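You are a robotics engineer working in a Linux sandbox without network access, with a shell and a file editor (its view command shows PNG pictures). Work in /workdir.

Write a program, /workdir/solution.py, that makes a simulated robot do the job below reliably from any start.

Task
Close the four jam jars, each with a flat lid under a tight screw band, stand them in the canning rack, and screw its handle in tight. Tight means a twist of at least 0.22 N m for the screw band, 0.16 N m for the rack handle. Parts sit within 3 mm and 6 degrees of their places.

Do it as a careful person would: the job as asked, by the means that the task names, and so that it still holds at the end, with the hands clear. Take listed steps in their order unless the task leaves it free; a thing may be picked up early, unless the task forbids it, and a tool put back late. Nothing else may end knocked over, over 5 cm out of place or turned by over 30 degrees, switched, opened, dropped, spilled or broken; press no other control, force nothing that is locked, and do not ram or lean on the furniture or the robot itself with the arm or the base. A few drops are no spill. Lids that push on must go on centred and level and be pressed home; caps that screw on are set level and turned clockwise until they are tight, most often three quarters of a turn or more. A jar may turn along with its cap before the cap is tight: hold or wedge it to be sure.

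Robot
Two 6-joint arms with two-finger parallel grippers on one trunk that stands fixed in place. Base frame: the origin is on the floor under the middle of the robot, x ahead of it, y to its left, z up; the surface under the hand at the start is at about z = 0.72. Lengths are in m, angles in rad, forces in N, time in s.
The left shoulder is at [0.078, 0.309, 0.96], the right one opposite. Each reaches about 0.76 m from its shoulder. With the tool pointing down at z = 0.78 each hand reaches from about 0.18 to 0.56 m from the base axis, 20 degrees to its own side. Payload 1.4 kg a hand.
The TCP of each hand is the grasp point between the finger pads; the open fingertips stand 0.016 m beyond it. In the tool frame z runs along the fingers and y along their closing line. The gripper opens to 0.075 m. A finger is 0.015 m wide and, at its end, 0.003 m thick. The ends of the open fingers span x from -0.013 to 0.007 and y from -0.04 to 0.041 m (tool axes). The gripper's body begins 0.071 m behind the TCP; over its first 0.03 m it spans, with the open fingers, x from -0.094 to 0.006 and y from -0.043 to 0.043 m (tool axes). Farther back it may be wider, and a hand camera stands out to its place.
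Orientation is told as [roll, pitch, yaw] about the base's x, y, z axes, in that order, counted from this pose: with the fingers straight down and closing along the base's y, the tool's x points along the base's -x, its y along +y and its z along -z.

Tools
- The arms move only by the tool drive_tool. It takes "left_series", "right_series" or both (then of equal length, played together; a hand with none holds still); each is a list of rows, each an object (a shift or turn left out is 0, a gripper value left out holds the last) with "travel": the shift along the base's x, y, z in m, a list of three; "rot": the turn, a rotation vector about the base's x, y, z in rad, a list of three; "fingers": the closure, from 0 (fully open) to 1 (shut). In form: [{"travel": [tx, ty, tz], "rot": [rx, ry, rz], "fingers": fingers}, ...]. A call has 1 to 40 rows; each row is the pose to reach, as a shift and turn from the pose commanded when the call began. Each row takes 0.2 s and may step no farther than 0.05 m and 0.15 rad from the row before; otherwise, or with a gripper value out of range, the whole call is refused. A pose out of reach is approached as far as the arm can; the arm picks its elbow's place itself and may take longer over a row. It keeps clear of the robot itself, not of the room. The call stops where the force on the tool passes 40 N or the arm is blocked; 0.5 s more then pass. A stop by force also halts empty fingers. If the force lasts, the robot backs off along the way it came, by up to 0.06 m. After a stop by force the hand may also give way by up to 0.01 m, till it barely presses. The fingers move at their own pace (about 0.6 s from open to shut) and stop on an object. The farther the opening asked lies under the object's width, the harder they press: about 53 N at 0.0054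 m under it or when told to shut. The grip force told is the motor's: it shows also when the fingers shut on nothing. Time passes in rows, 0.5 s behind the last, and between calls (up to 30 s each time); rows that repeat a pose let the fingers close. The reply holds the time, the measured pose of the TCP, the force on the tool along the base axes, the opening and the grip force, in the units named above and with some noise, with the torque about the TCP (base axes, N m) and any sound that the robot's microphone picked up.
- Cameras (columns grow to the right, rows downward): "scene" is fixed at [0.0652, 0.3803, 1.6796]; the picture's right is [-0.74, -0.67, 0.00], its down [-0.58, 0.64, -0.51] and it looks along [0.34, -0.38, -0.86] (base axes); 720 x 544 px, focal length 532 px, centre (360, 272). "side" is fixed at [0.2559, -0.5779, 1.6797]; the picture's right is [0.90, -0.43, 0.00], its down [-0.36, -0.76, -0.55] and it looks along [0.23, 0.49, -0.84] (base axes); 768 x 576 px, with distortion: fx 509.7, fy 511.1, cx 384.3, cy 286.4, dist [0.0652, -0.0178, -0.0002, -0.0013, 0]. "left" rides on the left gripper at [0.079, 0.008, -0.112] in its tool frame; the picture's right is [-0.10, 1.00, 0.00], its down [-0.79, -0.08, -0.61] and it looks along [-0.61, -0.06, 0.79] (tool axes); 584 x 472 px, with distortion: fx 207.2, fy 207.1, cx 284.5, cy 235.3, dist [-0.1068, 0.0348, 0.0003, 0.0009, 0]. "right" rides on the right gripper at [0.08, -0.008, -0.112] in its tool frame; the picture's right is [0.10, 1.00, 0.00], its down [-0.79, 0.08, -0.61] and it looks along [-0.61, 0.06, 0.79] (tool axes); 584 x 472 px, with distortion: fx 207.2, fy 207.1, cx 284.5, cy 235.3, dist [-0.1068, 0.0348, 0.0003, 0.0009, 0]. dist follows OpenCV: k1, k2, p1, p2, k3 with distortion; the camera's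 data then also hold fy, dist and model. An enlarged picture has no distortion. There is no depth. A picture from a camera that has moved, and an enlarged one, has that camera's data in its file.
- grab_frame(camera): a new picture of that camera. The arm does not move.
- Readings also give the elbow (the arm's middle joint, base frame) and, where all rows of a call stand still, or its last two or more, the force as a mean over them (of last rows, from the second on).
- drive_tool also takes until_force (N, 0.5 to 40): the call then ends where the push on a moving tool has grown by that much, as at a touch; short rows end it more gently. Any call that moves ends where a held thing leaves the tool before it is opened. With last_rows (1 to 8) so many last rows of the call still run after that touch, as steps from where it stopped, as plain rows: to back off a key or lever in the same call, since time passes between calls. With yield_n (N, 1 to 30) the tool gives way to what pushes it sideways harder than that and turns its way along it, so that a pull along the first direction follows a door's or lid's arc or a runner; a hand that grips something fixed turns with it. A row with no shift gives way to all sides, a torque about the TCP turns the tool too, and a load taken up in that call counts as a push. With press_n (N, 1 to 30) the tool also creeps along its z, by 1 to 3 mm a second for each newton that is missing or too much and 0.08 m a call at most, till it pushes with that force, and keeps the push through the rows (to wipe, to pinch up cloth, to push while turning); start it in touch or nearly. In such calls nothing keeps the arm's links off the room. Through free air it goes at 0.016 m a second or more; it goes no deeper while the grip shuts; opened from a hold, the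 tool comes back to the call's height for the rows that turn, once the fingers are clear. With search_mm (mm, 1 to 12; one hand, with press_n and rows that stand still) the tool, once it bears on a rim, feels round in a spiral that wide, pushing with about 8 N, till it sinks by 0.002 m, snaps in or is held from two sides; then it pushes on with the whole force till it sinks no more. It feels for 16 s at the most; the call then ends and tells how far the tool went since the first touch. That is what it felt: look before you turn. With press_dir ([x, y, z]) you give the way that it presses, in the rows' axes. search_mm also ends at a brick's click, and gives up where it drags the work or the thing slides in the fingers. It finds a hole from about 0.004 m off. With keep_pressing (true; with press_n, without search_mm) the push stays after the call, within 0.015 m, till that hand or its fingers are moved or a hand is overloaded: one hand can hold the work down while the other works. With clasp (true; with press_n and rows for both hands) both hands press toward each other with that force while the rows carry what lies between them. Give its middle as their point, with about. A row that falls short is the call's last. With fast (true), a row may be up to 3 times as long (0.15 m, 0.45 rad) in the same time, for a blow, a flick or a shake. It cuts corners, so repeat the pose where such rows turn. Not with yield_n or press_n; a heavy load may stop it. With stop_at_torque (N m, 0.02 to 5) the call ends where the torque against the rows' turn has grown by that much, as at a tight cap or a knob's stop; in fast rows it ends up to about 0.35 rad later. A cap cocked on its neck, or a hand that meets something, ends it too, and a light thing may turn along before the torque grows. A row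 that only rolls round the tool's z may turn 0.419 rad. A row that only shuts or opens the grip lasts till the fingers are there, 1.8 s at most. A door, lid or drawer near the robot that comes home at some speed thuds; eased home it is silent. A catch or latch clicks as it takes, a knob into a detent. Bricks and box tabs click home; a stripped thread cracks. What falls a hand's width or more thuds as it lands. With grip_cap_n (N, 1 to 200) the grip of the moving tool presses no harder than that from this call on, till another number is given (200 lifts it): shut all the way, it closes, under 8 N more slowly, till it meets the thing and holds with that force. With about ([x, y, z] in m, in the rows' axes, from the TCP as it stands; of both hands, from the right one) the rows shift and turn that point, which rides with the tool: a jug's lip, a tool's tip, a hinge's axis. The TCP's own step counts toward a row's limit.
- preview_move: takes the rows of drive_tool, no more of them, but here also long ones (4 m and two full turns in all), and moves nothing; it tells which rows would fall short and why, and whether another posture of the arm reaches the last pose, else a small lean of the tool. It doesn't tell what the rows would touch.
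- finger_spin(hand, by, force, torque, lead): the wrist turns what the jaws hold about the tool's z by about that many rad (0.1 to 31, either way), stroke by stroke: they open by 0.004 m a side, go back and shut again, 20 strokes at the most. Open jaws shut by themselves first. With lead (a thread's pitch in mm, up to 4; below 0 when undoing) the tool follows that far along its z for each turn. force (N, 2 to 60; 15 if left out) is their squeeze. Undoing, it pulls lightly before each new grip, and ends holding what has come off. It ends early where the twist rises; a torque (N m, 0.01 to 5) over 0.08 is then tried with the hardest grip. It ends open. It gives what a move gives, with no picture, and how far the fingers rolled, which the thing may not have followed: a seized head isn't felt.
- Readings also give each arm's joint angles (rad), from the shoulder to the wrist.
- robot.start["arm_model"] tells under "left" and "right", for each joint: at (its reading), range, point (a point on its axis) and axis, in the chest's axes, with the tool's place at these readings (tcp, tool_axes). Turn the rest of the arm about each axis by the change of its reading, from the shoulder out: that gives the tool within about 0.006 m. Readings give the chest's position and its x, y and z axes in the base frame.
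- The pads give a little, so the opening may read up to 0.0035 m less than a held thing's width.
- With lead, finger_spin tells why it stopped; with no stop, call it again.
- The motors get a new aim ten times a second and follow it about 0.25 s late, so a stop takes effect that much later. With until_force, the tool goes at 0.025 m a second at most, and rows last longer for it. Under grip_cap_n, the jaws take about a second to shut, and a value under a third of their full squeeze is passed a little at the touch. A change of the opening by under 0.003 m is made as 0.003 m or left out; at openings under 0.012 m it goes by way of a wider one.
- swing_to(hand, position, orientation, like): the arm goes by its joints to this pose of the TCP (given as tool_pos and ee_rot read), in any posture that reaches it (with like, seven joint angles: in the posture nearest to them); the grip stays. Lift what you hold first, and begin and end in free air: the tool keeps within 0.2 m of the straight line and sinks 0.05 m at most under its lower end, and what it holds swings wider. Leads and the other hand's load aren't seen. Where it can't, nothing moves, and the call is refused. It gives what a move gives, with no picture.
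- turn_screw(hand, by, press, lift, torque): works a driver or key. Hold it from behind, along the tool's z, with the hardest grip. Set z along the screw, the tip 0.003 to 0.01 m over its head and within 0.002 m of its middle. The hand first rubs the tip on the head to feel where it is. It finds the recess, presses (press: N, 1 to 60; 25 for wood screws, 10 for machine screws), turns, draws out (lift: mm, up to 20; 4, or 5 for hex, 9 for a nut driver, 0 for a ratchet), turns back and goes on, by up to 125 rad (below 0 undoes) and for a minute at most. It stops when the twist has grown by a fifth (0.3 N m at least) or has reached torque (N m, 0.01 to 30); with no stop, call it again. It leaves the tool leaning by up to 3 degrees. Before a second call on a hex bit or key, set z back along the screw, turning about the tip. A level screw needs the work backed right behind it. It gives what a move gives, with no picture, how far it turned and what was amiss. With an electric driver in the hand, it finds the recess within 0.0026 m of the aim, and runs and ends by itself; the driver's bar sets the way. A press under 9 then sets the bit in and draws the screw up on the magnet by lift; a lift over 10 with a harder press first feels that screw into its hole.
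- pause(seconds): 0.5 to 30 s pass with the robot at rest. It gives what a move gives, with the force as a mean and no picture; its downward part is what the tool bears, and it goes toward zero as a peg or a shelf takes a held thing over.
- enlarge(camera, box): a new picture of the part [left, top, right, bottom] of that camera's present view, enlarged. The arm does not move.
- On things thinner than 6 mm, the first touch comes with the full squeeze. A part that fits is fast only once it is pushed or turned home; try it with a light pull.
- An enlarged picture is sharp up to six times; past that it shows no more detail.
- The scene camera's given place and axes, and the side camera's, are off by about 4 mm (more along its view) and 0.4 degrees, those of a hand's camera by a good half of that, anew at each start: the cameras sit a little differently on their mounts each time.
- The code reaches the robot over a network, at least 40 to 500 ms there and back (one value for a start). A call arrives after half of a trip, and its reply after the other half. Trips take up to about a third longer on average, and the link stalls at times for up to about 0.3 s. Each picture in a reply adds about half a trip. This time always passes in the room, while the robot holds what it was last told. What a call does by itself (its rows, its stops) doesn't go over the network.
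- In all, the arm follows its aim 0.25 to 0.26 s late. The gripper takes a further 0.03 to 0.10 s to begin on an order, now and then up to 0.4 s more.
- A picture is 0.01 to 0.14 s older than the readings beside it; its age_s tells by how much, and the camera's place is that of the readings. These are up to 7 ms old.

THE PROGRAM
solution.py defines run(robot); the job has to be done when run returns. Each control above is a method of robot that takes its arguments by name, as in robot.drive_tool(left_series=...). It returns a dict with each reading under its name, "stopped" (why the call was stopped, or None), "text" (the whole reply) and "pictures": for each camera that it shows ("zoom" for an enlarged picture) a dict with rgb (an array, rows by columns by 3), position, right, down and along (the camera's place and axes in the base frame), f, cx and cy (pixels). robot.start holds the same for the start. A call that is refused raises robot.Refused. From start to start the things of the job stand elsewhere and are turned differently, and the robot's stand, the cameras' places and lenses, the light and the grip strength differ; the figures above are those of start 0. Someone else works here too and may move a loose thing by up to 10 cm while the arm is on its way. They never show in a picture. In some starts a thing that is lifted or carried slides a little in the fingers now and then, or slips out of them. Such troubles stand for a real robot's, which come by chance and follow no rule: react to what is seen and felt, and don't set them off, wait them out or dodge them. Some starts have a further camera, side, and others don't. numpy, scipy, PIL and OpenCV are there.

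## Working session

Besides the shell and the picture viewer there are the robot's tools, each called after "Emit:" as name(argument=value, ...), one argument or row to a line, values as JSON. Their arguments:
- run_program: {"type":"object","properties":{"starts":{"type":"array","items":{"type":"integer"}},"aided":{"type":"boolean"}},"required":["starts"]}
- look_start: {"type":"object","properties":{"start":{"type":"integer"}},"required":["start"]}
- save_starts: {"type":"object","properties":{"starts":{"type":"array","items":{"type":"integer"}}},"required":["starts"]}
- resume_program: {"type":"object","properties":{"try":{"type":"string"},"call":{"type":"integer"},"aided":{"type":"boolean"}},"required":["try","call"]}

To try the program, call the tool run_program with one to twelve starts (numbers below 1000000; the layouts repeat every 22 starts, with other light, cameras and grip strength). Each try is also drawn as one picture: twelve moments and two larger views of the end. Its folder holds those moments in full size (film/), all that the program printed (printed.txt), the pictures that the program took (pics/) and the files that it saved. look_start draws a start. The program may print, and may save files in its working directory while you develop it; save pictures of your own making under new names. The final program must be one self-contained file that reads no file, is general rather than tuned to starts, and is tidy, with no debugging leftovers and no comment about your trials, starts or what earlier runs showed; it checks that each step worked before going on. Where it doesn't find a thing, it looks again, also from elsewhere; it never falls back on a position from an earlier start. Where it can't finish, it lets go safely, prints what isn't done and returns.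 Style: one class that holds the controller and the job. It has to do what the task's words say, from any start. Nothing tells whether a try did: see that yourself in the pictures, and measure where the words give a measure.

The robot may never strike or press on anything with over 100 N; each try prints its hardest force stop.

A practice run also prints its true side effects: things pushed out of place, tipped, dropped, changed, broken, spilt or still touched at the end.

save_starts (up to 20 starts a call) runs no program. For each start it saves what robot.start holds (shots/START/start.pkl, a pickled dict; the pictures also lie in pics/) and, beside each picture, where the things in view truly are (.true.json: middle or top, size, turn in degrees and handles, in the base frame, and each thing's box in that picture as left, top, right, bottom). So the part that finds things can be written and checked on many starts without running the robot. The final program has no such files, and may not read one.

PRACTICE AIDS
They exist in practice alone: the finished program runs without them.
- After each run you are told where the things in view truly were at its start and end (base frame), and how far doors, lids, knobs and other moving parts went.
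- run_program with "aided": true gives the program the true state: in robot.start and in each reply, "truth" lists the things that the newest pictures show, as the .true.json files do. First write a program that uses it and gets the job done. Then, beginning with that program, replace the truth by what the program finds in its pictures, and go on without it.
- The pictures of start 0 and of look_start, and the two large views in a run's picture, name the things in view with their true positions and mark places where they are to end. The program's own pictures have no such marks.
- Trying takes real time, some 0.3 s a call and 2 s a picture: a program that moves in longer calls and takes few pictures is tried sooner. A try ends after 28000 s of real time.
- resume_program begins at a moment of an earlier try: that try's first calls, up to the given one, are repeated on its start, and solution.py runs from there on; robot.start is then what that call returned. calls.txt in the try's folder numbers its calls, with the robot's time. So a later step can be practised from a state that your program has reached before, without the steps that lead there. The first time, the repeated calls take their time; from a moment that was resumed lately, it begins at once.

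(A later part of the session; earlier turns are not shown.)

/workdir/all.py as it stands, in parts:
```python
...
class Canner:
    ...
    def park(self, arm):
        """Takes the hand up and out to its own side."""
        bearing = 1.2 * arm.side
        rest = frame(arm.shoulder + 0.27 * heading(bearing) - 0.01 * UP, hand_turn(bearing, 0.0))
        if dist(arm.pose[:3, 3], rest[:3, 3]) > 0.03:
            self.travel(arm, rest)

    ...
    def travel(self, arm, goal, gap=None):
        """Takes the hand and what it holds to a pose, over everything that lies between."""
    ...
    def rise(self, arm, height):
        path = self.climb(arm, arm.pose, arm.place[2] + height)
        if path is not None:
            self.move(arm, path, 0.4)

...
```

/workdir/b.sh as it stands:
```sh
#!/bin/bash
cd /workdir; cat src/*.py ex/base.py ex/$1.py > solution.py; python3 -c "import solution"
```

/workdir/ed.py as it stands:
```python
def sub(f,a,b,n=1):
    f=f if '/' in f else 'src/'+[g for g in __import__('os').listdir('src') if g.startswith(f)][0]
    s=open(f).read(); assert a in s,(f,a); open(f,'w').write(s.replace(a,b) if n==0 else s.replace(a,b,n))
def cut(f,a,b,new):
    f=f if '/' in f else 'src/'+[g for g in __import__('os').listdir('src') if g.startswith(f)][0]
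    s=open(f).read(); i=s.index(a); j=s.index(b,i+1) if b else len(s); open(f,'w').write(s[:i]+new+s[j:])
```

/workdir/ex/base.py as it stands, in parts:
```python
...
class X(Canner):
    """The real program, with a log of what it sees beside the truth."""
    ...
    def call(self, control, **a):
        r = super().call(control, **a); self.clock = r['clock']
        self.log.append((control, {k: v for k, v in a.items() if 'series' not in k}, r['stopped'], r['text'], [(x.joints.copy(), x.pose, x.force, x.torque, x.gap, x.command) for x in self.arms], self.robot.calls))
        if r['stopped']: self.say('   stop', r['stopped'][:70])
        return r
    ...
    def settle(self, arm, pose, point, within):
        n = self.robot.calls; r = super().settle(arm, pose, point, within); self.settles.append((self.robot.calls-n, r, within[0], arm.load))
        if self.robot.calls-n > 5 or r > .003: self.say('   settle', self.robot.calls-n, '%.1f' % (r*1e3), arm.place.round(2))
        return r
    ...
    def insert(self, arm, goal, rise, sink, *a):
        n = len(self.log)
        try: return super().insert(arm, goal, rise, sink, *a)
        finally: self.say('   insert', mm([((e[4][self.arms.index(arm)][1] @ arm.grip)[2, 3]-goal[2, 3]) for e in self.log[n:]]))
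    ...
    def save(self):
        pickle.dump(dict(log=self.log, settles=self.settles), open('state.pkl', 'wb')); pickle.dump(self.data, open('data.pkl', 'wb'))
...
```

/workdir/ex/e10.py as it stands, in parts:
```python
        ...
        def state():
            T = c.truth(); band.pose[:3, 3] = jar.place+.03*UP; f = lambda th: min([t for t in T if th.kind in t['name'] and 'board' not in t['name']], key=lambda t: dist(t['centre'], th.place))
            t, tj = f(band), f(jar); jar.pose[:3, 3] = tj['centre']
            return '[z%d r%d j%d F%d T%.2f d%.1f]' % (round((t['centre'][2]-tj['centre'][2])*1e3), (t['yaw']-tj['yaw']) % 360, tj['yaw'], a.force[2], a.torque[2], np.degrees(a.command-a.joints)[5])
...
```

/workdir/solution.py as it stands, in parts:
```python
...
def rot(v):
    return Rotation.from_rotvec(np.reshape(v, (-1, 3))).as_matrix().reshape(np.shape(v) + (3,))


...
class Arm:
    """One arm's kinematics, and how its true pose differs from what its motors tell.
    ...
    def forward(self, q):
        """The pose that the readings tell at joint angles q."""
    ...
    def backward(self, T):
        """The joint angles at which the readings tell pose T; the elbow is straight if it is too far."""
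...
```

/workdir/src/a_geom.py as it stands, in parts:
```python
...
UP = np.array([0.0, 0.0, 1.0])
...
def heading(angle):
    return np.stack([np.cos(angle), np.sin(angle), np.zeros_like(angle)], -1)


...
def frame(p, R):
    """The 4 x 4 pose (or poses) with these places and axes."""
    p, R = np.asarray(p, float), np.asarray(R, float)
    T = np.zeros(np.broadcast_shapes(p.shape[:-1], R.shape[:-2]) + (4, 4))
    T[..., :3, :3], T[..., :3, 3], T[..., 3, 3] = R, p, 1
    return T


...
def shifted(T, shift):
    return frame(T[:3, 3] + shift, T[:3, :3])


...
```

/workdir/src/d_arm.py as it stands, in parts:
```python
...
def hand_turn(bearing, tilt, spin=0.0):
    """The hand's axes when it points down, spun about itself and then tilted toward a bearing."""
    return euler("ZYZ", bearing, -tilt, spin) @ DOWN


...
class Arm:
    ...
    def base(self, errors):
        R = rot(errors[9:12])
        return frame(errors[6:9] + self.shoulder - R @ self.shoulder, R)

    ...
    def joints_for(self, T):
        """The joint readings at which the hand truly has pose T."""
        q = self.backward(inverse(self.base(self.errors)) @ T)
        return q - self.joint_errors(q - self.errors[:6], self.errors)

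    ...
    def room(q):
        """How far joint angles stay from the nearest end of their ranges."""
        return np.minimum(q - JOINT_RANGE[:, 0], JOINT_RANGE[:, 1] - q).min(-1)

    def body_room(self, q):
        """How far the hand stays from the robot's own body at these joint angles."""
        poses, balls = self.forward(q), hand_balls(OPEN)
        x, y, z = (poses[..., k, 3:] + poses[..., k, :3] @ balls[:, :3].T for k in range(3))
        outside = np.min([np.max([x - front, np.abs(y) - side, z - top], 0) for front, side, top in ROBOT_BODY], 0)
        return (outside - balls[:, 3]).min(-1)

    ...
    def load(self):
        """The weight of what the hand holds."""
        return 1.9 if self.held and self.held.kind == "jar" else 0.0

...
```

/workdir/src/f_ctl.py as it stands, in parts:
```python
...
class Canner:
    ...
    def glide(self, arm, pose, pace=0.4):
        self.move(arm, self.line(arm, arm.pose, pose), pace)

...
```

```bash
cd /workdir && cat lq.py lg2.py hl.sh; python3 - <<'E'
import pickle,glob,numpy as np,sys
sys.path.insert(0,'.')
for f in sorted(glob.glob('runs/029_*/state.pkl')):
    d=pickle.load(open(f,'rb')); s=np.array(d['settles'])
    o=[]
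    for w in (0.0005,0.0012,0.0015,0.002):
        m=np.isclose(s[:,2],w)
        if m.any(): o.append('w%.1f n%d steps %.1f miss50 %.1f 90 %.1f max %.1f'%(w*1e3,m.sum(),s[m,0].mean(),np.median(s[m,1])*1e3,np.percentile(s[m,1],90)*1e3,s[m,1].max()*1e3))
    print(f[9:18],' | '.join(o))
E
```

```text
# lq.py RUN first n : joints in a run of small moves
import pickle,numpy as np,glob,sys
np.set_printoptions(precision=2,suppress=True,linewidth=170,floatmode='fixed',sign=' ')
for spec in sys.argv[1:]:
    r,a,n=spec.split(':'); L=[e for e in pickle.load(open(glob.glob('/workdir/runs/*'+r)[-1]+'/state.pkl','rb'))['log'] if int(a)-1<=e[5]<=int(a)+int(n)]
    k=int(np.argmax([np.abs(L[1][4][k][0]-L[0][4][k][0]).max() for k in (0,1)])); print(spec,L[0][4][k][0],np.degrees(L[1][4][k][5]-L[0][4][k][0]))
    for e0,e1,e2 in zip(L,L[1:],L[2:]):
        q0,q1,c0,c1=e0[4][k][0],e1[4][k][0],e1[4][k][5],e2[4][k][5]
        print('dc',np.degrees(c1-c0)[:5],'dq',np.degrees(q1-q0)[:5],'lead',np.degrees(c1-q1)[:5],((e1[4][k][1]-L[0][4][k][1])[:3,3]*1e3).round(1).tolist())
# lg2.py RUN arm from to : readings by call number
import sys,glob,pickle,numpy as np
r=glob.glob('/workdir/runs/*'+sys.argv[1])[-1]; L=pickle.load(open(r+'/state.pkl','rb'))['log']; a=int(sys.argv[2]=='right')
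np.set_printoptions(precision=1,suppress=True,linewidth=170)
for c,o,st,text,arms,n in L:
    if int(sys.argv[3])<=n<=int(sys.argv[4]):
        q,P,F,T,g,cmd=arms[a]; snd=[l for l in text.split('\n') if 'sound' in l.lower() or 'hear' in l.lower()]
        print(n,c[:5],P[:3,3]*1e3,'z',P[:3,2].round(2).tolist(),'F',F,'T',T.round(2).tolist(),'gap %.1f'%(g*1e3),(st or '')[:40],snd[0][:80] if snd else '')
#!/bin/bash
# handle part of a log: hl.sh RUN lines
f=$(ls -d runs/*$1)/log.txt; n=$(grep -n "sight handle\|no handle\|handle isn't seen" $f | head -1 | cut -d: -f1); echo "== $1"; tail -n +$n $f | head -${2:-30} | cut -c1-150 | sed 's/   */ /g'
start113/ w0.5 n8 steps 5.8 miss50 0.7 90 1.8 max 2.6 | w1.2 n4 steps 3.8 miss50 1.0 90 2.1 max 2.6 | w1.5 n35 steps 2.5 miss50 1.1 90 1.4 max 4.3 | w2.0 n4 steps 0.8 miss50 1.2 90 1.4 max 1.5
start114/ w0.5 n4 steps 5.8 miss50 1.1 90 1.7 max 1.8 | w1.2 n3 steps 0.7 miss50 1.1 90 1.2 max 1.2 | w1.5 n59 steps 1.8 miss50 1.1 90 1.4 max 1.5 | w2.0 n3 steps 1.0 miss50 1.4 90 1.8 max 1.9
start116/ w0.5 n9 steps 5.0 miss50 0.8 90 6.8 max 10.4 | w1.2 n4 steps 3.8 miss50 1.2 90 5.7 max 7.6 | w1.5 n42 steps 2.5 miss50 1.1 90 6.0 max 9.6 | w2.0 n4 steps 2.2 miss50 1.5 90 1.8 max 1.8
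start120/ w0.5 n9 steps 6.0 miss50 1.1 90 3.0 max 5.0 | w1.2 n4 steps 2.8 miss50 1.0 90 1.0 max 1.1 | w1.5 n47 steps 1.6 miss50 1.1 90 1.5 max 7.6 | w2.0 n4 steps 0.2 miss50 1.8 90 1.9 max 1.9
start121/ w0.5 n9 steps 6.3 miss50 0.8 90 1.8 max 3.4 | w1.2 n4 steps 1.8 miss50 0.8 90 1.0 max 1.0 | w1.5 n40 steps 2.1 miss50 1.2 90 4.7 max 8.6 | w2.0 n4 steps 1.0 miss50 1.5 90 1.7 max 1.7
start122/ w0.5 n12 steps 6.0 miss50 1.1 90 5.5 max 8.0 | w1.2 n4 steps 2.0 miss50 0.8 90 1.1 max 1.2 | w1.5 n49 steps 2.3 miss50 1.1 90 5.2 max 9.5 | w2.0 n4 steps 2.0 miss50 1.6 90 1.9 max 2.0
start125/ w0.5 n10 steps 4.1 miss50 0.8 90 6.2 max 14.4 | w1.2 n5 steps 2.2 miss50 0.9 90 1.0 max 1.0 | w1.5 n53 steps 1.9 miss50 1.1 90 4.6 max 9.0 | w2.0 n4 steps 1.2 miss50 1.3 90 1.7 max 1.8
start126/ w0.5 n1 steps 2.0 miss50 0.5 90 0.5 max 0.5 | w1.2 n1 steps 1.0 miss50 1.1 90 1.1 max 1.1 | w1.5 n13 steps 1.8 miss50 0.9 90 1.3 max 1.5 | w2.0 n1 steps 0.0 miss50 1.7 90 1.7 max 1.7
start127/ w0.5 n7 steps 6.3 miss50 0.8 90 3.2 max 5.5 | w1.2 n4 steps 2.2 miss50 0.8 90 1.0 max 1.1 | w1.5 n44 steps 1.9 miss50 1.0 90 1.5 max 9.3 | w2.0 n4 steps 1.2 miss50 1.5 90 1.8 max 1.9
start129/ w0.5 n12 steps 5.7 miss50 1.2 90 5.7 max 6.9 | w1.2 n4 steps 3.8 miss50 1.1 90 1.1 max 1.2 | w1.5 n38 steps 1.9 miss50 1.0 90 1.4 max 10.6 | w2.0 n4 steps 0.8 miss50 1.2 90 1.8 max 2.0
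start130/ w0.5 n12 steps 5.7 miss50 0.8 90 1.7 max 1.8 | w1.2 n4 steps 1.8 miss50 0.9 90 1.1 max 1.2 | w1.5 n47 steps 1.9 miss50 1.1 90 1.5 max 5.4 | w2.0 n4 steps 2.0 miss50 1.3 90 1.4 max 1.4
start131/ w0.5 n9 steps 4.4 miss50 1.2 90 7.0 max 7.6 | w1.2 n4 steps 5.0 miss50 0.9 90 1.6 max 1.8 | w1.5 n49 steps 2.2 miss50 1.0 90 1.5 max 6.1 | w2.0 n4 steps 0.8 miss50 1.6 90 1.8 max 1.9
```

```bash
cd /workdir && grep -h -n 'settle' runs/029_start{116,125,129,122}/log.txt | awk '$4>4' | head -50 | tr '\n' ';'; echo; python3 lq.py 029_start116:144:4 029_start116:510:4 029_start125:152:4 029_start129:735:4 029_start120:158:4
```

```text
27:87    settle 2 6.5 [ 0.64 -0.35  0.77];50:148    settle 2 7.8 [ 0.56 -0.35  0.76];57:178    settle 3 5.3 [ 0.56 -0.35  0.76];153:514    settle 5 9.6 [0.56 0.08 0.76];164:544    settle 2 10.4 [0.3  0.14 0.8 ];166:552    settle 3 6.0 [0.31 0.14 0.79];168:561    settle 3 5.2 [0.3  0.14 0.79];170:575    settle 8 6.4 [0.3  0.14 0.79];177:596    settle 4 7.6 [0.3  0.13 0.82];200:689    settle 8 4.2 [ 0.27 -0.18  0.79];219:741    settle 6 5.9 [ 0.4  -0.1   0.83];52:156    settle 3 7.7 [ 0.58 -0.35  0.76];60:178    settle 6 5.3 [ 0.56 -0.27  0.76];156:505    settle 5 5.5 [0.55 0.15 0.75];160:513    settle 2 14.4 [0.3  0.14 0.8 ];243:813    settle 3 5.3 [ 0.58 -0.1   0.82];269:874    settle 2 5.3 [ 0.57 -0.4   0.75];277:906    settle 3 5.3 [ 0.55 -0.05  0.83];281:923    settle 3 9.0 [ 0.55 -0.05  0.84];201:646    settle 4 6.9 [ 0.46 -0.1   0.83];218:712    settle 6 5.4 [ 0.51 -0.06  0.84];219:717    settle 2 5.7 [ 0.5  -0.06  0.84];225:739    settle 3 10.6 [ 0.52 -0.06  0.84];54:203    settle 3 5.3 [ 0.52 -0.43  0.75];58:212    settle 4 5.8 [ 0.31 -0.26  0.8 ];111:402    settle 3 5.2 [ 0.51 -0.35  0.75];149:539    settle 2 9.5 [0.3  0.26 0.79];151:553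    settle 8 5.9 [0.3  0.26 0.79];155:562    settle 2 5.5 [0.58 0.26 0.76];239:835    settle 4 8.0 [ 0.52 -0.14  0.82];265:958    settle 3 8.5 [ 0.58 -0.12  0.82];
029_start116:144:4 [ 0.05  1.13  0.69  1.21  1.40  0.40] [  49.93   -9.76   24.25  -20.23  -31.47 -105.64]
dc [-61.98  13.74 -23.97  18.71  38.74] dq [-11.65   4.18  -0.18  -0.82   7.56] lead [-0.39 -0.21  0.46 -0.70 -0.30] [7.2, -104.4, -37.5]
dc [-0.00  3.68  1.50 -5.12 -0.03] dq [-0.02  2.84  1.84 -5.57 -0.12] lead [-0.37  0.64  0.12 -0.25 -0.21] [12.9, -105.3, -70.8]
dc [-0.16  0.00 -0.91  0.00  0.00] dq [-0.20  0.27 -0.31 -0.36  0.02] lead [-0.33  0.37 -0.47  0.11 -0.22] [14.7, -107.4, -72.1]
029_start116:510:4 [ 0.51  1.26  0.75  1.09  1.70 -1.81] [ 0.43 -0.04  2.21 -1.59  0.16 -0.03]
dc [ 0.19  0.00 -3.52  0.69  0.00] dq [ 0.28 -0.10 -1.60  0.12  0.04] lead [ 0.34  0.06  0.28 -1.02  0.12] [5.2, -6.0, 7.3]
dc [ 0.04  1.67  0.95  0.12  0.00] dq [ 0.04  1.45 -0.61  0.67  0.01] lead [ 0.34  0.28  1.85 -1.57  0.11] [1.3, -4.1, -2.3]
dc [ 0.03 -1.64 -0.80  0.67  0.00] dq [ 0.09 -0.47  0.27 -0.16  0.03] lead [ 0.28 -0.90  0.77 -0.74  0.08] [1.6, -5.1, -0.1]
dc [-0.77 -0.29  0.53  0.00  0.00] dq [-0.37 -0.27  0.85  0.24 -0.04] lead [-0.12 -0.92  0.46 -0.98  0.12] [-1.6, -2.3, -1.6]
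029_start125:152:4 [-0.01  1.21  0.68  1.21  1.59 -0.96] [ 0.18 -0.02 -0.23  0.04  0.21 -0.22]
dc [-0.02  3.35  2.73 -5.51  0.00] dq [ 0.03  2.61  1.83 -4.81 -0.03] lead [ 0.13  0.72  0.66 -0.66  0.24] [3.2, 0.3, -30.9]
dc [ 0.09  0.79 -1.89  0.00  0.00] dq [ 0.08  1.03 -1.22 -0.30 -0.00] lead [ 0.13  0.49 -0.01 -0.36  0.24] [6.8, 1.0, -34.9]
dc [-0.60 -1.88  1.30  0.00  0.00] dq [-0.31 -0.45  1.10  0.20  0.03] lead [-0.15 -0.95  0.19 -0.57  0.22] [2.0, 0.7, -36.1]
029_start129:735:4 [ 0.50  1.06  0.63  1.38  1.33 -1.43] [-0.14 -0.49 -0.54 -0.05  0.36  0.12]
dc [ -0.35  -0.31  11.24 -10.68  -0.23] dq [ -0.40  -0.14  10.47 -10.64  -0.19] lead [-0.09 -0.66  0.24 -0.09  0.32] [3.7, -1.7, -45.6]
dc [-0.19 -0.66 -1.17  0.00  0.00] dq [-0.09 -0.42 -0.91  0.18  0.08] lead [-0.18 -0.90 -0.02 -0.27  0.24] [7.8, -0.4, -38.1]
dc [ 0.00  0.00  1.38  0.00  0.00] dq [-0.02 -0.55  1.58 -0.51  0.05] lead [-0.17 -0.35 -0.22  0.24  0.19] [4.6, -2.3, -40.3]
029_start120:158:4 [ 0.67  0.54  2.00  0.53  1.56 -1.55] [-0.28  1.52 -1.61  1.53 -0.85 -0.75]
dc [-0.41  6.83  0.45 -7.43 -0.00] dq [-0.13  6.65  0.96 -6.87 -0.26] lead [-0.56  1.69 -2.12  0.97 -0.60] [-0.7, 0.8, -40.6]
dc [ 0.26 -0.09  0.59 -0.07  0.00] dq [ 0.16  0.01 -0.02  0.01  0.00] lead [-0.46  1.59 -1.51  0.89 -0.60] [-0.8, 0.7, -40.7]
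```

```bash
cd /workdir && ls runs/029_start116 | grep -v ck_ ; sed -n 140,150p runs/029_start116/calls.txt | cut -c1-260; grep -n "def settle" -A26 runs/028_start101/solution.py | head -32
```

```text
calls.txt
data.pkl
film
film.png
log.txt
pics
printed.txt
solution.py
state.pkl
140 362.3 s drive_tool
141 364.5 s drive_tool
142 364.6 s enlarge
143 370.9 s drive_tool
144 373.6 s drive_tool
145 373.7 s enlarge
146 376.6 s drive_tool
147 378.6 s drive_tool
148 380.9 s drive_tool
149 382.0 s pause
150 383.2 s pause
1006:    def settle(self, arm, pose, point, within):
1007-        """Brings a point of the hand to where it would be at the pose, within so much along x, y and z."""
1008-        goal = carry(pose, point)
1009-        for _ in range(8):
1010-            miss = (goal - carry(arm.pose, point)) / within
1011-            if dist(miss) < 1:
1012-                return
1013-            places = arm.pose_at(arm.joints + 1e-4 * np.eye(7, 6)) @ np.r_[point, 1]
1014-            slopes = (places[:3, :3] - places[6, :3]) / 1e-4 / within
1015-            for used in ([0], [2], [0, 2], [0, 1, 2]):
1016-                step = np.zeros(6)
1017-                step[used] = np.linalg.solve(slopes[used] @ slopes[used].T + 2e3 * np.eye(len(used)),
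1018-                                             slopes[used] @ miss)
1019-                if dist(miss - step[:3] @ slopes) < 0.6:
1020-                    break
1021-            step += np.abs(np.sign(step)) * arm.play + np.sign(step) * JOINT_PLAY
1022-            self.move(arm, [arm.joints + step])
1023-
1024-    def fingers(self, arm, gap, force=200):
1025-        self.call("drive_tool", **{arm.name + "_series": [{"fingers": closure(gap)}] * 3}, grip_cap_n=force)
1026-
1027-    # ---- looking
1028-
1029-    def look(self, source, place, size, bare=False):
1030-        """An enlarged picture, so high round a place, from an arm's camera or with None from the scene's."""
1031-        name, pose, told = "scene", self.scene, camera_pose(self.cameras["scene"])
1032-        if source:
```

```bash
cd /workdir && grep -n "def move" -A30 runs/028_start101/solution.py | head -64; python3 - <<'E'
import pickle
d=pickle.load(open('/workdir/runs/029_start116/state.pkl','rb'))
for e in d['log']:
    if e[5] in (146,147): print(e[3][:1200]); print()
E
```

```text
998:    def move(self, arm, path, pace=1.0, **options):
999-        stopped = self.drive(arm, path, pace, **options)
1000-        if stopped:
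1001-            raise Trouble(stopped)
1002-
1003-    def glide(self, arm, pose, pace=0.4, **options):
1004-        self.move(arm, self.line(arm, arm.pose, pose), pace, **options)
1005-
1006-    def settle(self, arm, pose, point, within):
1007-        """Brings a point of the hand to where it would be at the pose, within so much along x, y and z."""
1008-        goal = carry(pose, point)
1009-        for _ in range(8):
1010-            miss = (goal - carry(arm.pose, point)) / within
1011-            if dist(miss) < 1:
1012-                return
1013-            places = arm.pose_at(arm.joints + 1e-4 * np.eye(7, 6)) @ np.r_[point, 1]
1014-            slopes = (places[:3, :3] - places[6, :3]) / 1e-4 / within
1015-            for used in ([0], [2], [0, 2], [0, 1, 2]):
1016-                step = np.zeros(6)
1017-                step[used] = np.linalg.solve(slopes[used] @ slopes[used].T + 2e3 * np.eye(len(used)),
1018-                                             slopes[used] @ miss)
1019-                if dist(miss - step[:3] @ slopes) < 0.6:
1020-                    break
1021-            step += np.abs(np.sign(step)) * arm.play + np.sign(step) * JOINT_PLAY
1022-            self.move(arm, [arm.joints + step])
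1023-
1024-    def fingers(self, arm, gap, force=200):
1025-        self.call("drive_tool", **{arm.name + "_series": [{"fingers": closure(gap)}] * 3}, grip_cap_n=force)
1026-
1027-    # ---- looking
1028-
clock: 376.6
left_tool_pos: [0.154, 0.5628, 0.9511]
left_ee_rot: [0.021, -0.028, 1.238]
left_ft_force: [0.9, 0.5, 0.2]
left_ft_torque: [0.01, 0.0, -0.01]
left_finger_gap: 0.0749
left_gripper_force: 0.0
left_joint angles: [-1.216, 0.175, 0.0, 1.747, 1.194, 1.593, 0.019]
left_elbow: [0.083, 0.3619, 1.22]
right_tool_pos: [0.5665, -0.34, 0.7599]
right_ee_rot: [0.077, -0.016, -0.995]
right_ft_force: [0.5, 0.5, -0.2]
right_ft_torque: [0.04, 0.02, 0.01]
right_finger_gap: 0.0679
right_gripper_force: 0.0
right_joint angles: [-0.157, 1.253, 0.0, 0.726, 1.094, 1.531, 0.84]
right_elbow: [0.3279, -0.3421, 1.0419]
right joints allow a turn about the tool's z of: [1.222, -2.967]
chest position: [-0.0001, -0.0, 0.96]
chest axes: [[1.0, 0.0, 0.0], [0.0, 1.0, 0.0], [0.0, 0.0, 1.0]]

clock: 378.6
left_tool_pos: [0.1541, 0.5628, 0.9511]
left_ee_rot: [0.021, -0.028, 1.235]
left_ft_force: [-0.6, 0.0, 0.4]
left_mean force: [-0.02, -0.28, -0.08]
left_ft_torque: [0.0, -0.02, 0.04]
left_finger_gap: 0.0749
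left_gripper_force: 0.0
left_joint angles: [-1.216, 0.175, 0.0, 1.747, 1.194, 1.593, 0.019]
left_elbow: [0.083, 0.3619, 1.22]
right_tool_pos: [0.5684, -0.3422, 0.7588]
right_ee_rot: [0.082, -0.021, -0.998]
right_ft_force: [-2.6, 0.4, 0.2]
right_mean force: [-2.43, 0.93, -0.28]
right_ft_torque: [-0.01, 0.05, 0.02]
right_finger_gap: 0.0679
right_gripper_force: 0.1
right_joint angles: [-0.161, 1.258, 0.0, 0.719, 1.089, 1.531, 0.84]
right_elbow: [0.328, -0.3431, 1.041]
right joints allow a turn about the tool's z of: [1.222, -1.396]
chest position: [-0.0001, -0.0, 0.96]
chest axes: [[1.0, 0.0, 0.0], [0.0, 1.0, 0.0], [0.0, 0.0, 1.0]]
```

```bash
cd /workdir
python3 - <<'E'
from ed import sub
sub('/workdir/ex/base.py', "self.log.append((control, {k: v for k, v in a.items() if 'series' not in k},", "self.log.append((control, {k: v[-1] if 'series' in k else v for k, v in a.items()},")
E
cat > ex/e30.py <<'E'

def run(robot):
    x = X(robot); x.things = []; rnd = np.random.default_rng(1); x.marks = []
    try:
        for arm in x.arms:
            for k in range(22):
                while True:
                    b = arm.side*rnd.uniform(-.7, .1); r = rnd.uniform(.3, .6); tilt = rnd.choice([0, 0, .3, .6])
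                    P = frame(arm.shoulder*[1, 1, 0]+r*heading(b)+.84*UP, hand_turn(b, tilt, rnd.uniform(-1.5, 1.5)*(tilt < .4)))
                    q = arm.joints_for(P)
                    if arm.room(q) > .1 and arm.body_room(q) > .02 and (q[2] < .9 or k % 3 == 0): break
                try:
                    x.travel(arm, shifted(P, .04*UP)); x.glide(arm, P, .25); x.marks.append(x.robot.calls)
                    if k % 2: x.call('pause', seconds=1.0)
                    x.settle(arm, P, (0, 0, .01), np.array([.0005, .0005, .0015]))
                    x.call('pause', seconds=1.0); x.rise(arm, .04)
                except Trouble as e: print(e)
            x.park(arm)
    finally:
        x.save(); print(np.round(np.array(x.settles)[:, :2]*[1, 1e3]).astype(int).tolist())
E
./b.sh e30
```

```text
(no output)
```

Emit:
run_program(
  starts=[116,130],
  aided=true,
)

```text
start 116: the program ran to its end; ended at 908 s after 345 calls; force stops 0; side effects: none; picture: runs/030_start116/film.png
truly, at the start (base frame, m): canning rack middle [0.452, -0.143, 0.737], turned 179.0 degrees; strawberry jam jar middle [0.662, -0.131, 0.753], turned 18.0 degrees; flat lid middle [0.564, 0.092, 0.747], turned -88.0 degrees; strawberry jam jar middle [0.651, 0.175, 0.769], turned -98.0 degrees; flat lid middle [0.561, 0.172, 0.747], turned -88.0 degrees; strawberry jam jar middle [0.656, -0.337, 0.769], turned -74.0 degrees; flat lid middle [0.566, -0.338, 0.747], turned -89.0 degrees; strawberry jam jar middle [0.622, -0.497, 0.769], turned 24.0 degrees; flat lid middle [0.567, -0.418, 0.747], turned -89.0 degrees; screw band middle [0.416, 0.085, 0.738], turned -99.0 degrees; screw band middle [0.626, 0.264, 0.743], turned 105.0 degrees; screw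 band middle [0.381, -0.388, 0.727], turned 0.0 degrees; screw band middle [0.465, -0.376, 0.743], turned -87.0 degrees; rack handle middle [0.575, -0.563, 0.74], turned 132.0 degrees; jam jar board middle [0.566, 0.167, 0.732], turned -88.0 degrees; jam jar board middle [0.572, -0.413, 0.733], turned -89.0 degrees
truly, at the end (base frame, m): canning rack middle [0.452, -0.143, 0.737], turned 179.0 degrees; strawberry jam jar middle [0.662, -0.131, 0.753], turned 18.0 degrees; flat lid middle [0.564, 0.092, 0.747], turned -88.0 degrees; strawberry jam jar middle [0.651, 0.175, 0.769], turned -98.0 degrees; flat lid middle [0.561, 0.172, 0.747], turned -88.0 degrees; strawberry jam jar middle [0.656, -0.337, 0.769], turned -74.0 degrees; flat lid middle [0.566, -0.338, 0.747], turned -89.0 degrees; strawberry jam jar middle [0.622, -0.497, 0.769], turned 24.0 degrees; flat lid middle [0.567, -0.418, 0.747], turned -89.0 degrees; screw band middle [0.416, 0.085, 0.738], turned -99.0 degrees; screw band middle [0.626, 0.264, 0.743], turned 105.0 degrees; screw band middle [0.381, -0.388, 0.727], turned 0.0 degrees; screw band middle [0.465, -0.376, 0.743], turned -87.0 degrees; rack handle middle [0.575, -0.563, 0.74], turned 132.0 degrees
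the hand fell short of its pose
the hand fell short of its pose
the hand fell short of its pose
the hand fell short of its pose
the hand fell short of its pose
[[8, 1], [2, 6], [8, 5], [8, 2], [4, 7], [4, 1], [2, 0], [4, 11], [4, 14], [8, 2], [3, 6], [5, 5], [4, 1], [4, 14], [8, 4], [2, 5], [5, 6], [8, 4], [2, 5], [2, 14], [3, 7], [3, 1], [5, 14], [3, 6], [3, 0], [5, 6], [8, 9], [2, 14], [3, 49], [2, 15], [3, 19], [5, 6], [4, 8], [4, 6], [2, 8], [2, 12], [3, 5], [6, 5], [2, 53]]

start 130: the program ran to its end; ended at 945 s after 393 calls; force stops 0; side effects: none; picture: runs/030_start130/film.png
truly, at the start (base frame, m): canning rack middle [0.485, -0.074, 0.737], turned -162.0 degrees; strawberry jam jar middle [0.7, -0.065, 0.753], turned -96.0 degrees; flat lid middle [0.558, 0.155, 0.747], turned -90.0 degrees; strawberry jam jar middle [0.544, 0.318, 0.769], turned -90.0 degrees; flat lid middle [0.558, 0.235, 0.747], turned -90.0 degrees; strawberry jam jar middle [0.575, -0.265, 0.769], turned 23.0 degrees; flat lid middle [0.481, -0.292, 0.747], turned -83.0 degrees; strawberry jam jar middle [0.581, -0.36, 0.769], turned -43.0 degrees; flat lid middle [0.491, -0.372, 0.747], turned -83.0 degrees; screw band middle [0.41, 0.115, 0.737], turned 31.0 degrees; screw band middle [0.426, 0.235, 0.743], turned -63.0 degrees; screw band middle [0.314, -0.362, 0.727], turned -127.0 degrees; screw band middle [0.42, -0.411, 0.743], turned 99.0 degrees; rack handle middle [0.553, -0.447, 0.749], turned 150.0 degrees; jam jar board middle [0.496, -0.366, 0.733], turned -83.0 degrees; jam jar board middle [0.563, 0.23, 0.732], turned -90.0 degrees
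truly, at the end (base frame, m): canning rack middle [0.403, -0.042, 0.737], turned -162.0 degrees; strawberry jam jar middle [0.7, -0.065, 0.753], turned -96.0 degrees; flat lid middle [0.558, 0.155, 0.747], turned -90.0 degrees; strawberry jam jar middle [0.544, 0.318, 0.769], turned -90.0 degrees; flat lid middle [0.558, 0.235, 0.747], turned -90.0 degrees; strawberry jam jar middle [0.575, -0.265, 0.769], turned 23.0 degrees; flat lid middle [0.481, -0.292, 0.747], turned -83.0 degrees; strawberry jam jar middle [0.581, -0.36, 0.769], turned -43.0 degrees; flat lid middle [0.491, -0.372, 0.747], turned -83.0 degrees; screw band middle [0.41, 0.115, 0.737], turned 31.0 degrees; screw band middle [0.426, 0.235, 0.743], turned -63.0 degrees; screw band middle [0.314, -0.362, 0.727], turned -127.0 degrees; screw band middle [0.42, -0.411, 0.743], turned 99.0 degrees; rack handle middle [0.553, -0.447, 0.749], turned 150.0 degrees; jam jar board middle [0.496, -0.366, 0.733], turned -83.0 degrees
there is no free way
there is no free way
[[6, 1], [6, 5], [3, 0], [7, 1], [8, 2], [8, 1], [6, 1], [4, 8], [6, 1], [8, 1], [2, 7], [2, 15], [5, 0], [7, 1], [3, 1], [5, 1], [3, 1], [2, 10], [8, 1], [4, 13], [7, 0], [3, 1], [4, 0], [6, 1], [2, 1], [8, 1], [2, 1], [7, 0], [2, 10], [2, 12], [2, 10], [2, 6], [8, 0], [1, 1], [3, 6], [5, 6], [4, 0], [8, 5], [3, 7], [4, 0], [8, 6], [8, 1]]
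```

```bash
cd /workdir && export OMP_NUM_THREADS=1 && cat > t61.py <<'E'
# true command = start + sum of rows; fits the start offset; prints true leads
import pickle,numpy as np,sys,glob
sys.path.insert(0,'/workdir')
from solution import *
np.set_printoptions(precision=2,suppress=True,linewidth=170,floatmode='fixed',sign=' ')
def chain(run,k):
    L=pickle.load(open(glob.glob('/workdir/runs/*'+run)[-1]+'/state.pkl','rb'))['log']; arm=Arm(*[('left',1),('right',-1)][k]); key=arm.name+'_series'
    out=[]
    for c,o,st,text,arms,n in L:
        out.append((n,c,o.get(key),st or ('out of reach' in text),arms[k][0],arms[k][5]))
    return arm,out
def commands(arm,out,C0):
    C=C0; R=[]
    for n,c,row,st,q,cmd in out:
        if row and 'travel' in row: C=frame(C[:3,3]+row['travel'],rot(np.array(row['rot']))@C[:3,:3])
        R.append(C)
    return np.array(R)
if __name__=='__main__':
    arm,out=chain(sys.argv[1],int(sys.argv[2]))
    ends=[i for i,o in enumerate(out) if o[3]]; print('stops at',[out[i][0] for i in ends])
    out=out[:ends[0]] if ends else out
    Q=np.array([o[4] for o in out]); C0=arm.forward(out[0][5]); mov=np.array([bool(o[2]) for o in out])
    f=lambda x:(arm.backward(commands(arm,out,frame(C0[:3,3]+x[:3],rot(x[3:])@C0[:3,:3])))-Q)[mov].ravel()
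    x=least_squares(f,np.zeros(6),loss='soft_l1',f_scale=.01).x; print('offset',x[:3]*1e3,np.degrees(x[3:]))
    T=arm.backward(commands(arm,out,frame(C0[:3,3]+x[:3],rot(x[3:])@C0[:3,:3])))
    a,b=int(sys.argv[3]),int(sys.argv[4]); first_=np.flatnonzero(mov)[0]
    for i in range(max(first_+a,1),min(first_+b,len(out)-1)):
        print(out[i][0],out[i][1][0],'q3 %.2f'%Q[i,2],'dc',np.degrees(T[i]-T[i-1])[:4],'dq',np.degrees(Q[i]-Q[i-1])[:4],'lead',np.degrees(T[i]-Q[i])[:4],'terr',np.degrees(out[i+1][5]-T[i])[:4])
E
python3 t61.py 030_start130 0 0 75
```

```text
stops at []
offset [-0.07 -0.01 -0.99] [-0.03  0.04  0.04]
2 d q3 1.28 dc [ 0.09  1.96  6.29 -7.58] dq [ 0.05  1.92  5.73 -7.07] lead [ 0.28  0.78  0.32 -0.36] terr [-0.04  0.00 -0.08  0.13]
3 d q3 1.27 dc [ 0.15  0.28 -1.01 -0.00] dq [ 0.21  0.43 -0.41  0.14] lead [ 0.22  0.63 -0.27 -0.50] terr [-0.01  0.09 -0.05  0.13]
4 d q3 1.26 dc [-0.70 -0.00 -0.21 -0.00] dq [-0.40  0.02 -0.51 -0.29] lead [-0.08  0.60  0.02 -0.21] terr [-0.04  0.09 -0.20  0.14]
5 d q3 1.27 dc [ 0.61 -1.84  1.10  0.00] dq [ 0.37 -0.16  0.66  0.05] lead [ 0.16 -1.08  0.46 -0.25] terr [-0.02  0.09 -0.18  0.13]
6 d q3 1.27 dc [-0.58 -0.20 -0.61 -0.00] dq [-0.32 -0.21 -0.03 -0.22] lead [-0.10 -1.07 -0.12 -0.03] terr [-0.03  0.09 -0.18  0.13]
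7 d q3 1.28 dc [ 0.00  0.00  0.74  0.00] dq [-0.01 -0.25  0.42 -0.01] lead [-0.09 -0.82  0.20 -0.02] terr [-0.04  0.09 -0.04  0.13]
8 d q3 1.27 dc [ 0.59  0.00 -0.64 -0.00] dq [ 0.29  0.12 -0.23  0.14] lead [ 0.20 -0.94 -0.21 -0.16] terr [-0.04  0.09 -0.07  0.13]
9 p q3 1.27 dc [ 0.00  0.00  0.00  0.00] dq [-0.00  0.02 -0.05  0.04] lead [ 0.21 -0.95 -0.15 -0.20] terr [-0.04  0.09 -0.07  0.13]
10 d q3 1.17 dc [-0.48 -2.01 -5.90  7.86] dq [-0.12 -2.07 -6.09  7.73] lead [-0.15 -0.89  0.03 -0.07] terr [-0.04  0.08 -0.13  0.11]
11 d q3 0.68 dc [ -3.27  17.01 -27.71  12.37] dq [ -3.22  15.71 -28.19  12.53] lead [-0.20  0.41  0.51 -0.23] terr [-0.01  0.22 -0.36  0.18]
12 d q3 0.86 dc [ 0.04 -0.49 10.24 -9.32] dq [ 0.01 -0.90 10.66 -9.44] lead [-0.17  0.81  0.10 -0.11] terr [-0.01  0.18 -0.20  0.14]
13 p q3 0.86 dc [ 0.00  0.00  0.00  0.00] dq [-0.01  0.03 -0.03  0.00] lead [-0.16  0.79  0.13 -0.11] terr [-0.01  0.18 -0.20  0.14]
14 d q3 0.83 dc [-0.18  0.38 -0.68 -0.00] dq [-0.22  0.98 -1.48  0.42] lead [-0.12  0.19  0.93 -0.54] terr [-0.03  0.48 -0.86  0.14]
15 d q3 0.85 dc [ 0.62 -1.82  0.69  0.02] dq [ 0.31 -0.24  0.61 -0.14] lead [ 0.19 -1.39  1.00 -0.38] terr [-0.03  0.47 -0.76  0.11]
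16 d q3 0.85 dc [ 0.02 -0.22  0.09  0.00] dq [ 0.04 -0.33  0.45 -0.12] lead [ 0.16 -1.28  0.64 -0.26] terr [-0.03  0.41 -0.55  0.11]
17 d q3 0.85 dc [-0.00 -0.00 -0.65 -0.00] dq [-0.00 -0.02 -0.07  0.02] lead [ 0.16 -1.26  0.06 -0.28] terr [-0.03  0.41 -0.56  0.11]
18 d q3 0.85 dc [-0.00 -0.00 -0.18 -0.00] dq [ 0.05 -0.26 -0.30 -0.09] lead [ 0.11 -0.99  0.17 -0.19] terr [-0.03  0.41 -0.61  0.11]
19 d q3 0.88 dc [-0.59  1.72  0.97 -0.02] dq [-0.25 -0.15  1.75 -0.42] lead [-0.23  0.89 -0.61  0.22] terr [ 0.02  0.42  0.33  0.13]
20 p q3 0.87 dc [ 0.00  0.00  0.00  0.00] dq [-0.03  0.13 -0.20  0.16] lead [-0.20  0.76 -0.41  0.06] terr [ 0.02  0.42  0.33  0.13]
21 d q3 0.69 dc [ 0.24 -0.21 -9.71  9.09] dq [  0.13   0.24 -10.28   9.05] lead [-0.10  0.31  0.16  0.09] terr [ 0.03  0.15  0.69 -0.10]
22 d q3 0.57 dc [ -8.12   3.33  -7.06 -14.15] dq [ -7.82   3.78  -7.23 -13.68] lead [-0.40 -0.14  0.34 -0.38] terr [ 0.12  0.16  0.80 -0.14]
23 d q3 0.79 dc [ -0.03  -3.20  12.76 -10.43] dq [ -0.16  -2.14  12.67 -10.29] lead [-0.27 -1.19  0.43 -0.52] terr [ 0.12  0.42  0.25  0.16]
24 d q3 0.79 dc [-0.19  1.87 -1.33 -0.03] dq [-0.21  0.14 -0.13 -0.57] lead [-0.26  0.54 -0.78  0.02] terr [ 0.11  0.46  0.33  0.20]
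25 d q3 0.79 dc [ 0.59 -1.98  1.08  0.04] dq [ 0.30 -0.29 -0.09  0.32] lead [ 0.03 -1.16  0.39 -0.26] terr [ 0.12  0.38  0.42  0.16]
26 d q3 0.79 dc [-0.58  1.82  0.06 -0.05] dq [-0.31  0.21  0.43 -0.23] lead [-0.24  0.45  0.02 -0.07] terr [ 0.10  0.46  0.44  0.20]
27 p q3 0.79 dc [ 0.00  0.00  0.00  0.00] dq [ 0.00 -0.00 -0.02  0.02] lead [-0.24  0.45  0.04 -0.10] terr [ 0.10  0.46  0.44  0.20]
28 d q3 0.59 dc [  0.31   1.35 -12.76  10.38] dq [  0.23   1.04 -11.72   9.82] lead [-0.17  0.76 -1.00  0.46] terr [ 0.11 -0.01  1.29 -0.25]
29 d q3 2.08 dc [-11.11 -56.49  87.21 -31.10] dq [-11.10 -55.01  85.58 -30.24] lead [-0.17 -0.72  0.64 -0.40] terr [ 0.22  0.38  0.77 -0.47]
30 d q3 2.19 dc [ 0.34  5.83  5.74 -9.55] dq [  0.17   4.51   5.93 -10.15] lead [-0.01  0.59  0.45  0.20] terr [ 0.22  0.55  0.53 -0.49]
31 p q3 2.18 dc [ 0.00  0.00  0.00  0.00] dq [ 0.13  0.08 -0.11  0.13] lead [-0.13  0.51  0.56  0.07] terr [ 0.22  0.55  0.53 -0.49]
32 d q3 2.19 dc [-0.78  0.55 -0.26 -0.00] dq [-0.58  0.40  0.11 -0.15] lead [-0.34  0.67  0.20  0.22] terr [ 0.20  0.47  0.46 -0.49]
33 d q3 2.19 dc [-0.00 -0.00  0.19  0.00] dq [-0.05  0.03  0.03  0.05] lead [-0.29  0.64  0.36  0.17] terr [ 0.20  0.48  0.46 -0.49]
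34 d q3 2.19 dc [ 0.58  0.00 -0.04  0.00] dq [ 0.16 -0.03  0.06 -0.02] lead [ 0.14  0.66  0.27  0.19] terr [ 0.11  0.47  0.46 -0.49]
35 d q3 2.19 dc [-0.00  0.00 -0.00 -0.00] dq [ 0.07 -0.01  0.04 -0.03] lead [ 0.06  0.67  0.23  0.22] terr [ 0.11  0.47  0.46 -0.49]
36 d q3 2.19 dc [-0.00 -0.00  0.02  0.00] dq [-0.02  0.08 -0.08  0.11] lead [ 0.08  0.60  0.33  0.10] terr [ 0.11  0.47  0.46 -0.49]
37 d q3 2.19 dc [ 0.00  0.00 -0.07 -0.00] dq [ 0.02 -0.02  0.03 -0.01] lead [ 0.06  0.62  0.23  0.11] terr [ 0.11  0.47  0.46 -0.49]
38 d q3 2.19 dc [ 0.00  0.00 -0.00 -0.00] dq [-0.01  0.09 -0.05  0.08] lead [ 0.07  0.53  0.28  0.03] terr [ 0.11  0.47  0.46 -0.49]
39 p q3 2.19 dc [ 0.00  0.00  0.00  0.00] dq [ 0.00  0.01  0.01 -0.02] lead [ 0.07  0.51  0.27  0.05] terr [ 0.11  0.47  0.46 -0.49]
40 d q3 2.09 dc [-0.38 -5.94 -6.36  9.89] dq [-0.07 -4.82 -5.43  9.77] lead [-0.25 -0.61 -0.65  0.18] terr [ 0.11  0.21  0.59 -0.43]
41 d q3 0.42 dc [  17.80   65.96 -105.40   57.46] dq [ 17.42  60.37 -95.85  52.37] lead [  0.13   4.98 -10.20   5.27] terr [ 0.00 -0.09  0.70 -0.06]
42 d q3 0.67 dc [  0.02  -8.45  23.85 -16.16] dq [  0.02  -3.61  14.30 -11.38] lead [ 0.13  0.13 -0.65  0.50] terr [ 0.00  0.02  0.29  0.13]
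43 d q3 0.68 dc [ 0.04  1.26  0.90 -0.01] dq [ 0.03  0.43  0.54  0.33] lead [ 0.13  0.96 -0.29  0.16] terr [ 0.00 -0.06  0.42  0.13]
44 d q3 0.65 dc [-0.58  0.43 -1.22  0.00] dq [-0.25  0.88 -1.74  0.36] lead [-0.20  0.52  0.22 -0.21] terr [ 0.02  0.16 -0.12  0.13]
45 d q3 0.67 dc [-0.05 -0.00  0.53  0.00] dq [-0.03 -0.31  1.55 -0.74] lead [-0.22  0.83 -0.79  0.53] terr [ 0.02  0.16  0.58  0.13]
46 d q3 0.66 dc [-0.02 -2.17 -0.32  0.04] dq [-0.05 -0.35 -0.86  0.56] lead [-0.19 -0.99 -0.25  0.01] terr [ 0.01  0.14  0.32  0.09]
47 d q3 0.66 dc [ 0.63  1.99  0.02 -0.02] dq [ 0.31  0.19  0.13 -0.16] lead [ 0.13  0.80 -0.36  0.14] terr [ 0.01  0.18  0.26  0.12]
48 d q3 0.66 dc [-0.00 -0.01  0.54 -0.00] dq [-0.04  0.35  0.02  0.21] lead [ 0.18  0.44  0.16 -0.07] terr [ 0.01  0.19  0.25  0.12]
49 d q3 0.64 dc [ 0.00  0.02 -1.05  0.01] dq [ 0.03  0.19 -0.97  0.19] lead [ 0.14  0.27  0.08 -0.25] terr [ 0.01  0.17 -0.11  0.11]
50 d q3 0.64 dc [-0.58 -1.48  0.77  0.01] dq [-0.29  0.09 -0.37  0.49] lead [-0.14 -1.30  1.22 -0.74] terr [ 0.00  0.16 -0.09  0.11]
51 p q3 0.64 dc [ 0.00  0.00  0.00  0.00] dq [-0.00  0.06 -0.13  0.08] lead [-0.14 -1.35  1.35 -0.81] terr [ 0.00  0.16 -0.09  0.11]
52 d q3 0.64 dc [ 0.03 -4.89 -1.29  5.30] dq [-0.01 -5.39  0.35  4.30] lead [-0.10 -0.86 -0.28  0.18] terr [ 0.00  0.10  0.02  0.03]
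53 d q3 0.45 dc [-12.64   7.29 -10.37 -12.10] dq [-12.49   6.66 -10.81 -11.97] lead [-0.25 -0.23  0.16  0.05] terr [ 0.02 -0.05  0.45 -0.31]
54 d q3 0.73 dc [ -0.01  -4.46  15.49 -11.78] dq [ -0.01  -3.94  15.98 -11.53] lead [-0.25 -0.74 -0.33 -0.21] terr [ 0.02  0.10  0.17 -0.12]
55 p q3 0.73 dc [ 0.00  0.00  0.00  0.00] dq [ 0.00  0.00  0.04 -0.04] lead [-0.25 -0.74 -0.38 -0.17] terr [ 0.02  0.10  0.17 -0.12]
56 d q3 0.70 dc [-0.25  1.83 -1.33 -0.01] dq [-0.14  0.53 -1.75  0.21] lead [-0.37  0.56  0.05 -0.39] terr [ 0.07  0.18 -0.14 -0.11]
57 d q3 0.71 dc [-0.11 -0.00  0.63 -0.00] dq [-0.34 -0.17  0.41 -0.27] lead [-0.13  0.73  0.27 -0.12] terr [-0.04  0.18 -0.06 -0.11]
58 d q3 0.72 dc [ 0.80  0.01  0.17  0.01] dq [ 0.33 -0.06  0.72 -0.15] lead [ 0.34  0.80 -0.28  0.04] terr [-0.12  0.17  0.27 -0.11]
59 d q3 0.70 dc [ 0.16  0.02 -0.78  0.01] dq [ 0.26  0.44 -1.34  0.33] lead [ 0.24  0.37  0.27 -0.29] terr [-0.07  0.15 -0.21 -0.13]
60 d q3 0.72 dc [-0.71 -1.62  0.74  0.00] dq [-0.31 -0.39  1.10 -0.47] lead [-0.16 -0.86 -0.08  0.18] terr [-0.03  0.11  0.13 -0.13]
61 d q3 0.73 dc [-0.07 -0.26  0.20  0.00] dq [-0.07 -0.29  0.56  0.01] lead [-0.15 -0.84 -0.45  0.17] terr [-0.03  0.07  0.41 -0.13]
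62 d q3 0.71 dc [-0.00  0.02 -0.80  0.01] dq [-0.02 -0.01 -0.72  0.00] lead [-0.13 -0.81 -0.52  0.18] terr [-0.03  0.06  0.33 -0.14]
63 d q3 0.72 dc [ 0.00 -0.01  0.75 -0.01] dq [ 0.02 -0.15  0.36 -0.07] lead [-0.15 -0.67 -0.13  0.24] terr [-0.03  0.07  0.37 -0.13]
64 p q3 0.72 dc [ 0.00  0.00  0.00  0.00] dq [ 0.00  0.00  0.00  0.00] lead [-0.15 -0.67 -0.13  0.24] terr [-0.03  0.07  0.37 -0.13]
65 d q3 0.44 dc [  0.42   4.39 -15.43  11.85] dq [  0.25   3.14 -15.90  12.24] lead [ 0.01  0.58  0.34 -0.14] terr [-0.03 -0.24  0.94 -0.44]
66 d q3 1.53 dc [ -5.36 -32.97  62.13 -46.83] dq [ -5.05 -31.37  62.12 -46.71] lead [-0.31 -1.03  0.34 -0.25] terr [-0.00  0.10  0.28 -0.20]
67 d q3 1.61 dc [-0.02  4.80  4.46 -7.69] dq [-0.22  3.02  4.42 -7.32] lead [-0.11  0.76  0.38 -0.62] terr [-0.00  0.16  0.17 -0.11]
68 d q3 1.59 dc [-0.22  0.43 -1.54 -0.00] dq [-0.08  0.59 -0.69 -0.36] lead [-0.26  0.60 -0.47 -0.26] terr [ 0.05  0.23  0.17 -0.11]
69 d q3 1.60 dc [-0.11 -1.97  0.87  0.01] dq [-0.29 -0.18  0.19 -0.40] lead [-0.08 -1.18  0.21  0.15] terr [-0.04  0.22  0.14 -0.12]
70 d q3 1.60 dc [ 0.69 -0.29  0.42  0.00] dq [ 0.33 -0.24  0.13 -0.07] lead [ 0.29 -1.23  0.49  0.22] terr [-0.09  0.24  0.00 -0.12]
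71 d q3 1.61 dc [ 0.10 -0.00  0.31  0.00] dq [ 0.15 -0.17  0.57  0.00] lead [ 0.24 -1.06  0.23  0.21] terr [-0.06  0.24  0.13 -0.12]
72 d q3 1.61 dc [-0.66  0.00 -0.86 -0.00] dq [-0.34 -0.13 -0.08 -0.02] lead [-0.08 -0.92 -0.56  0.23] terr [-0.07  0.24  0.14 -0.12]
73 d q3 1.61 dc [-0.01  1.76 -0.12 -0.01] dq [ 0.00  0.10 -0.09  0.11] lead [-0.08  0.74 -0.58  0.11] terr [-0.07  0.26  0.14 -0.11]
74 p q3 1.61 dc [ 0.00  0.00  0.00  0.00] dq [ 0.00  0.00  0.00  0.00] lead [-0.08  0.74 -0.58  0.11] terr [-0.07  0.26  0.14 -0.11]
75 d q3 1.53 dc [ 0.44 -5.03 -4.40  7.68] dq [ 0.33 -3.25 -4.47  7.66] lead [ 0.03 -1.03 -0.51  0.13] terr [-0.07  0.18  0.25 -0.15]
```

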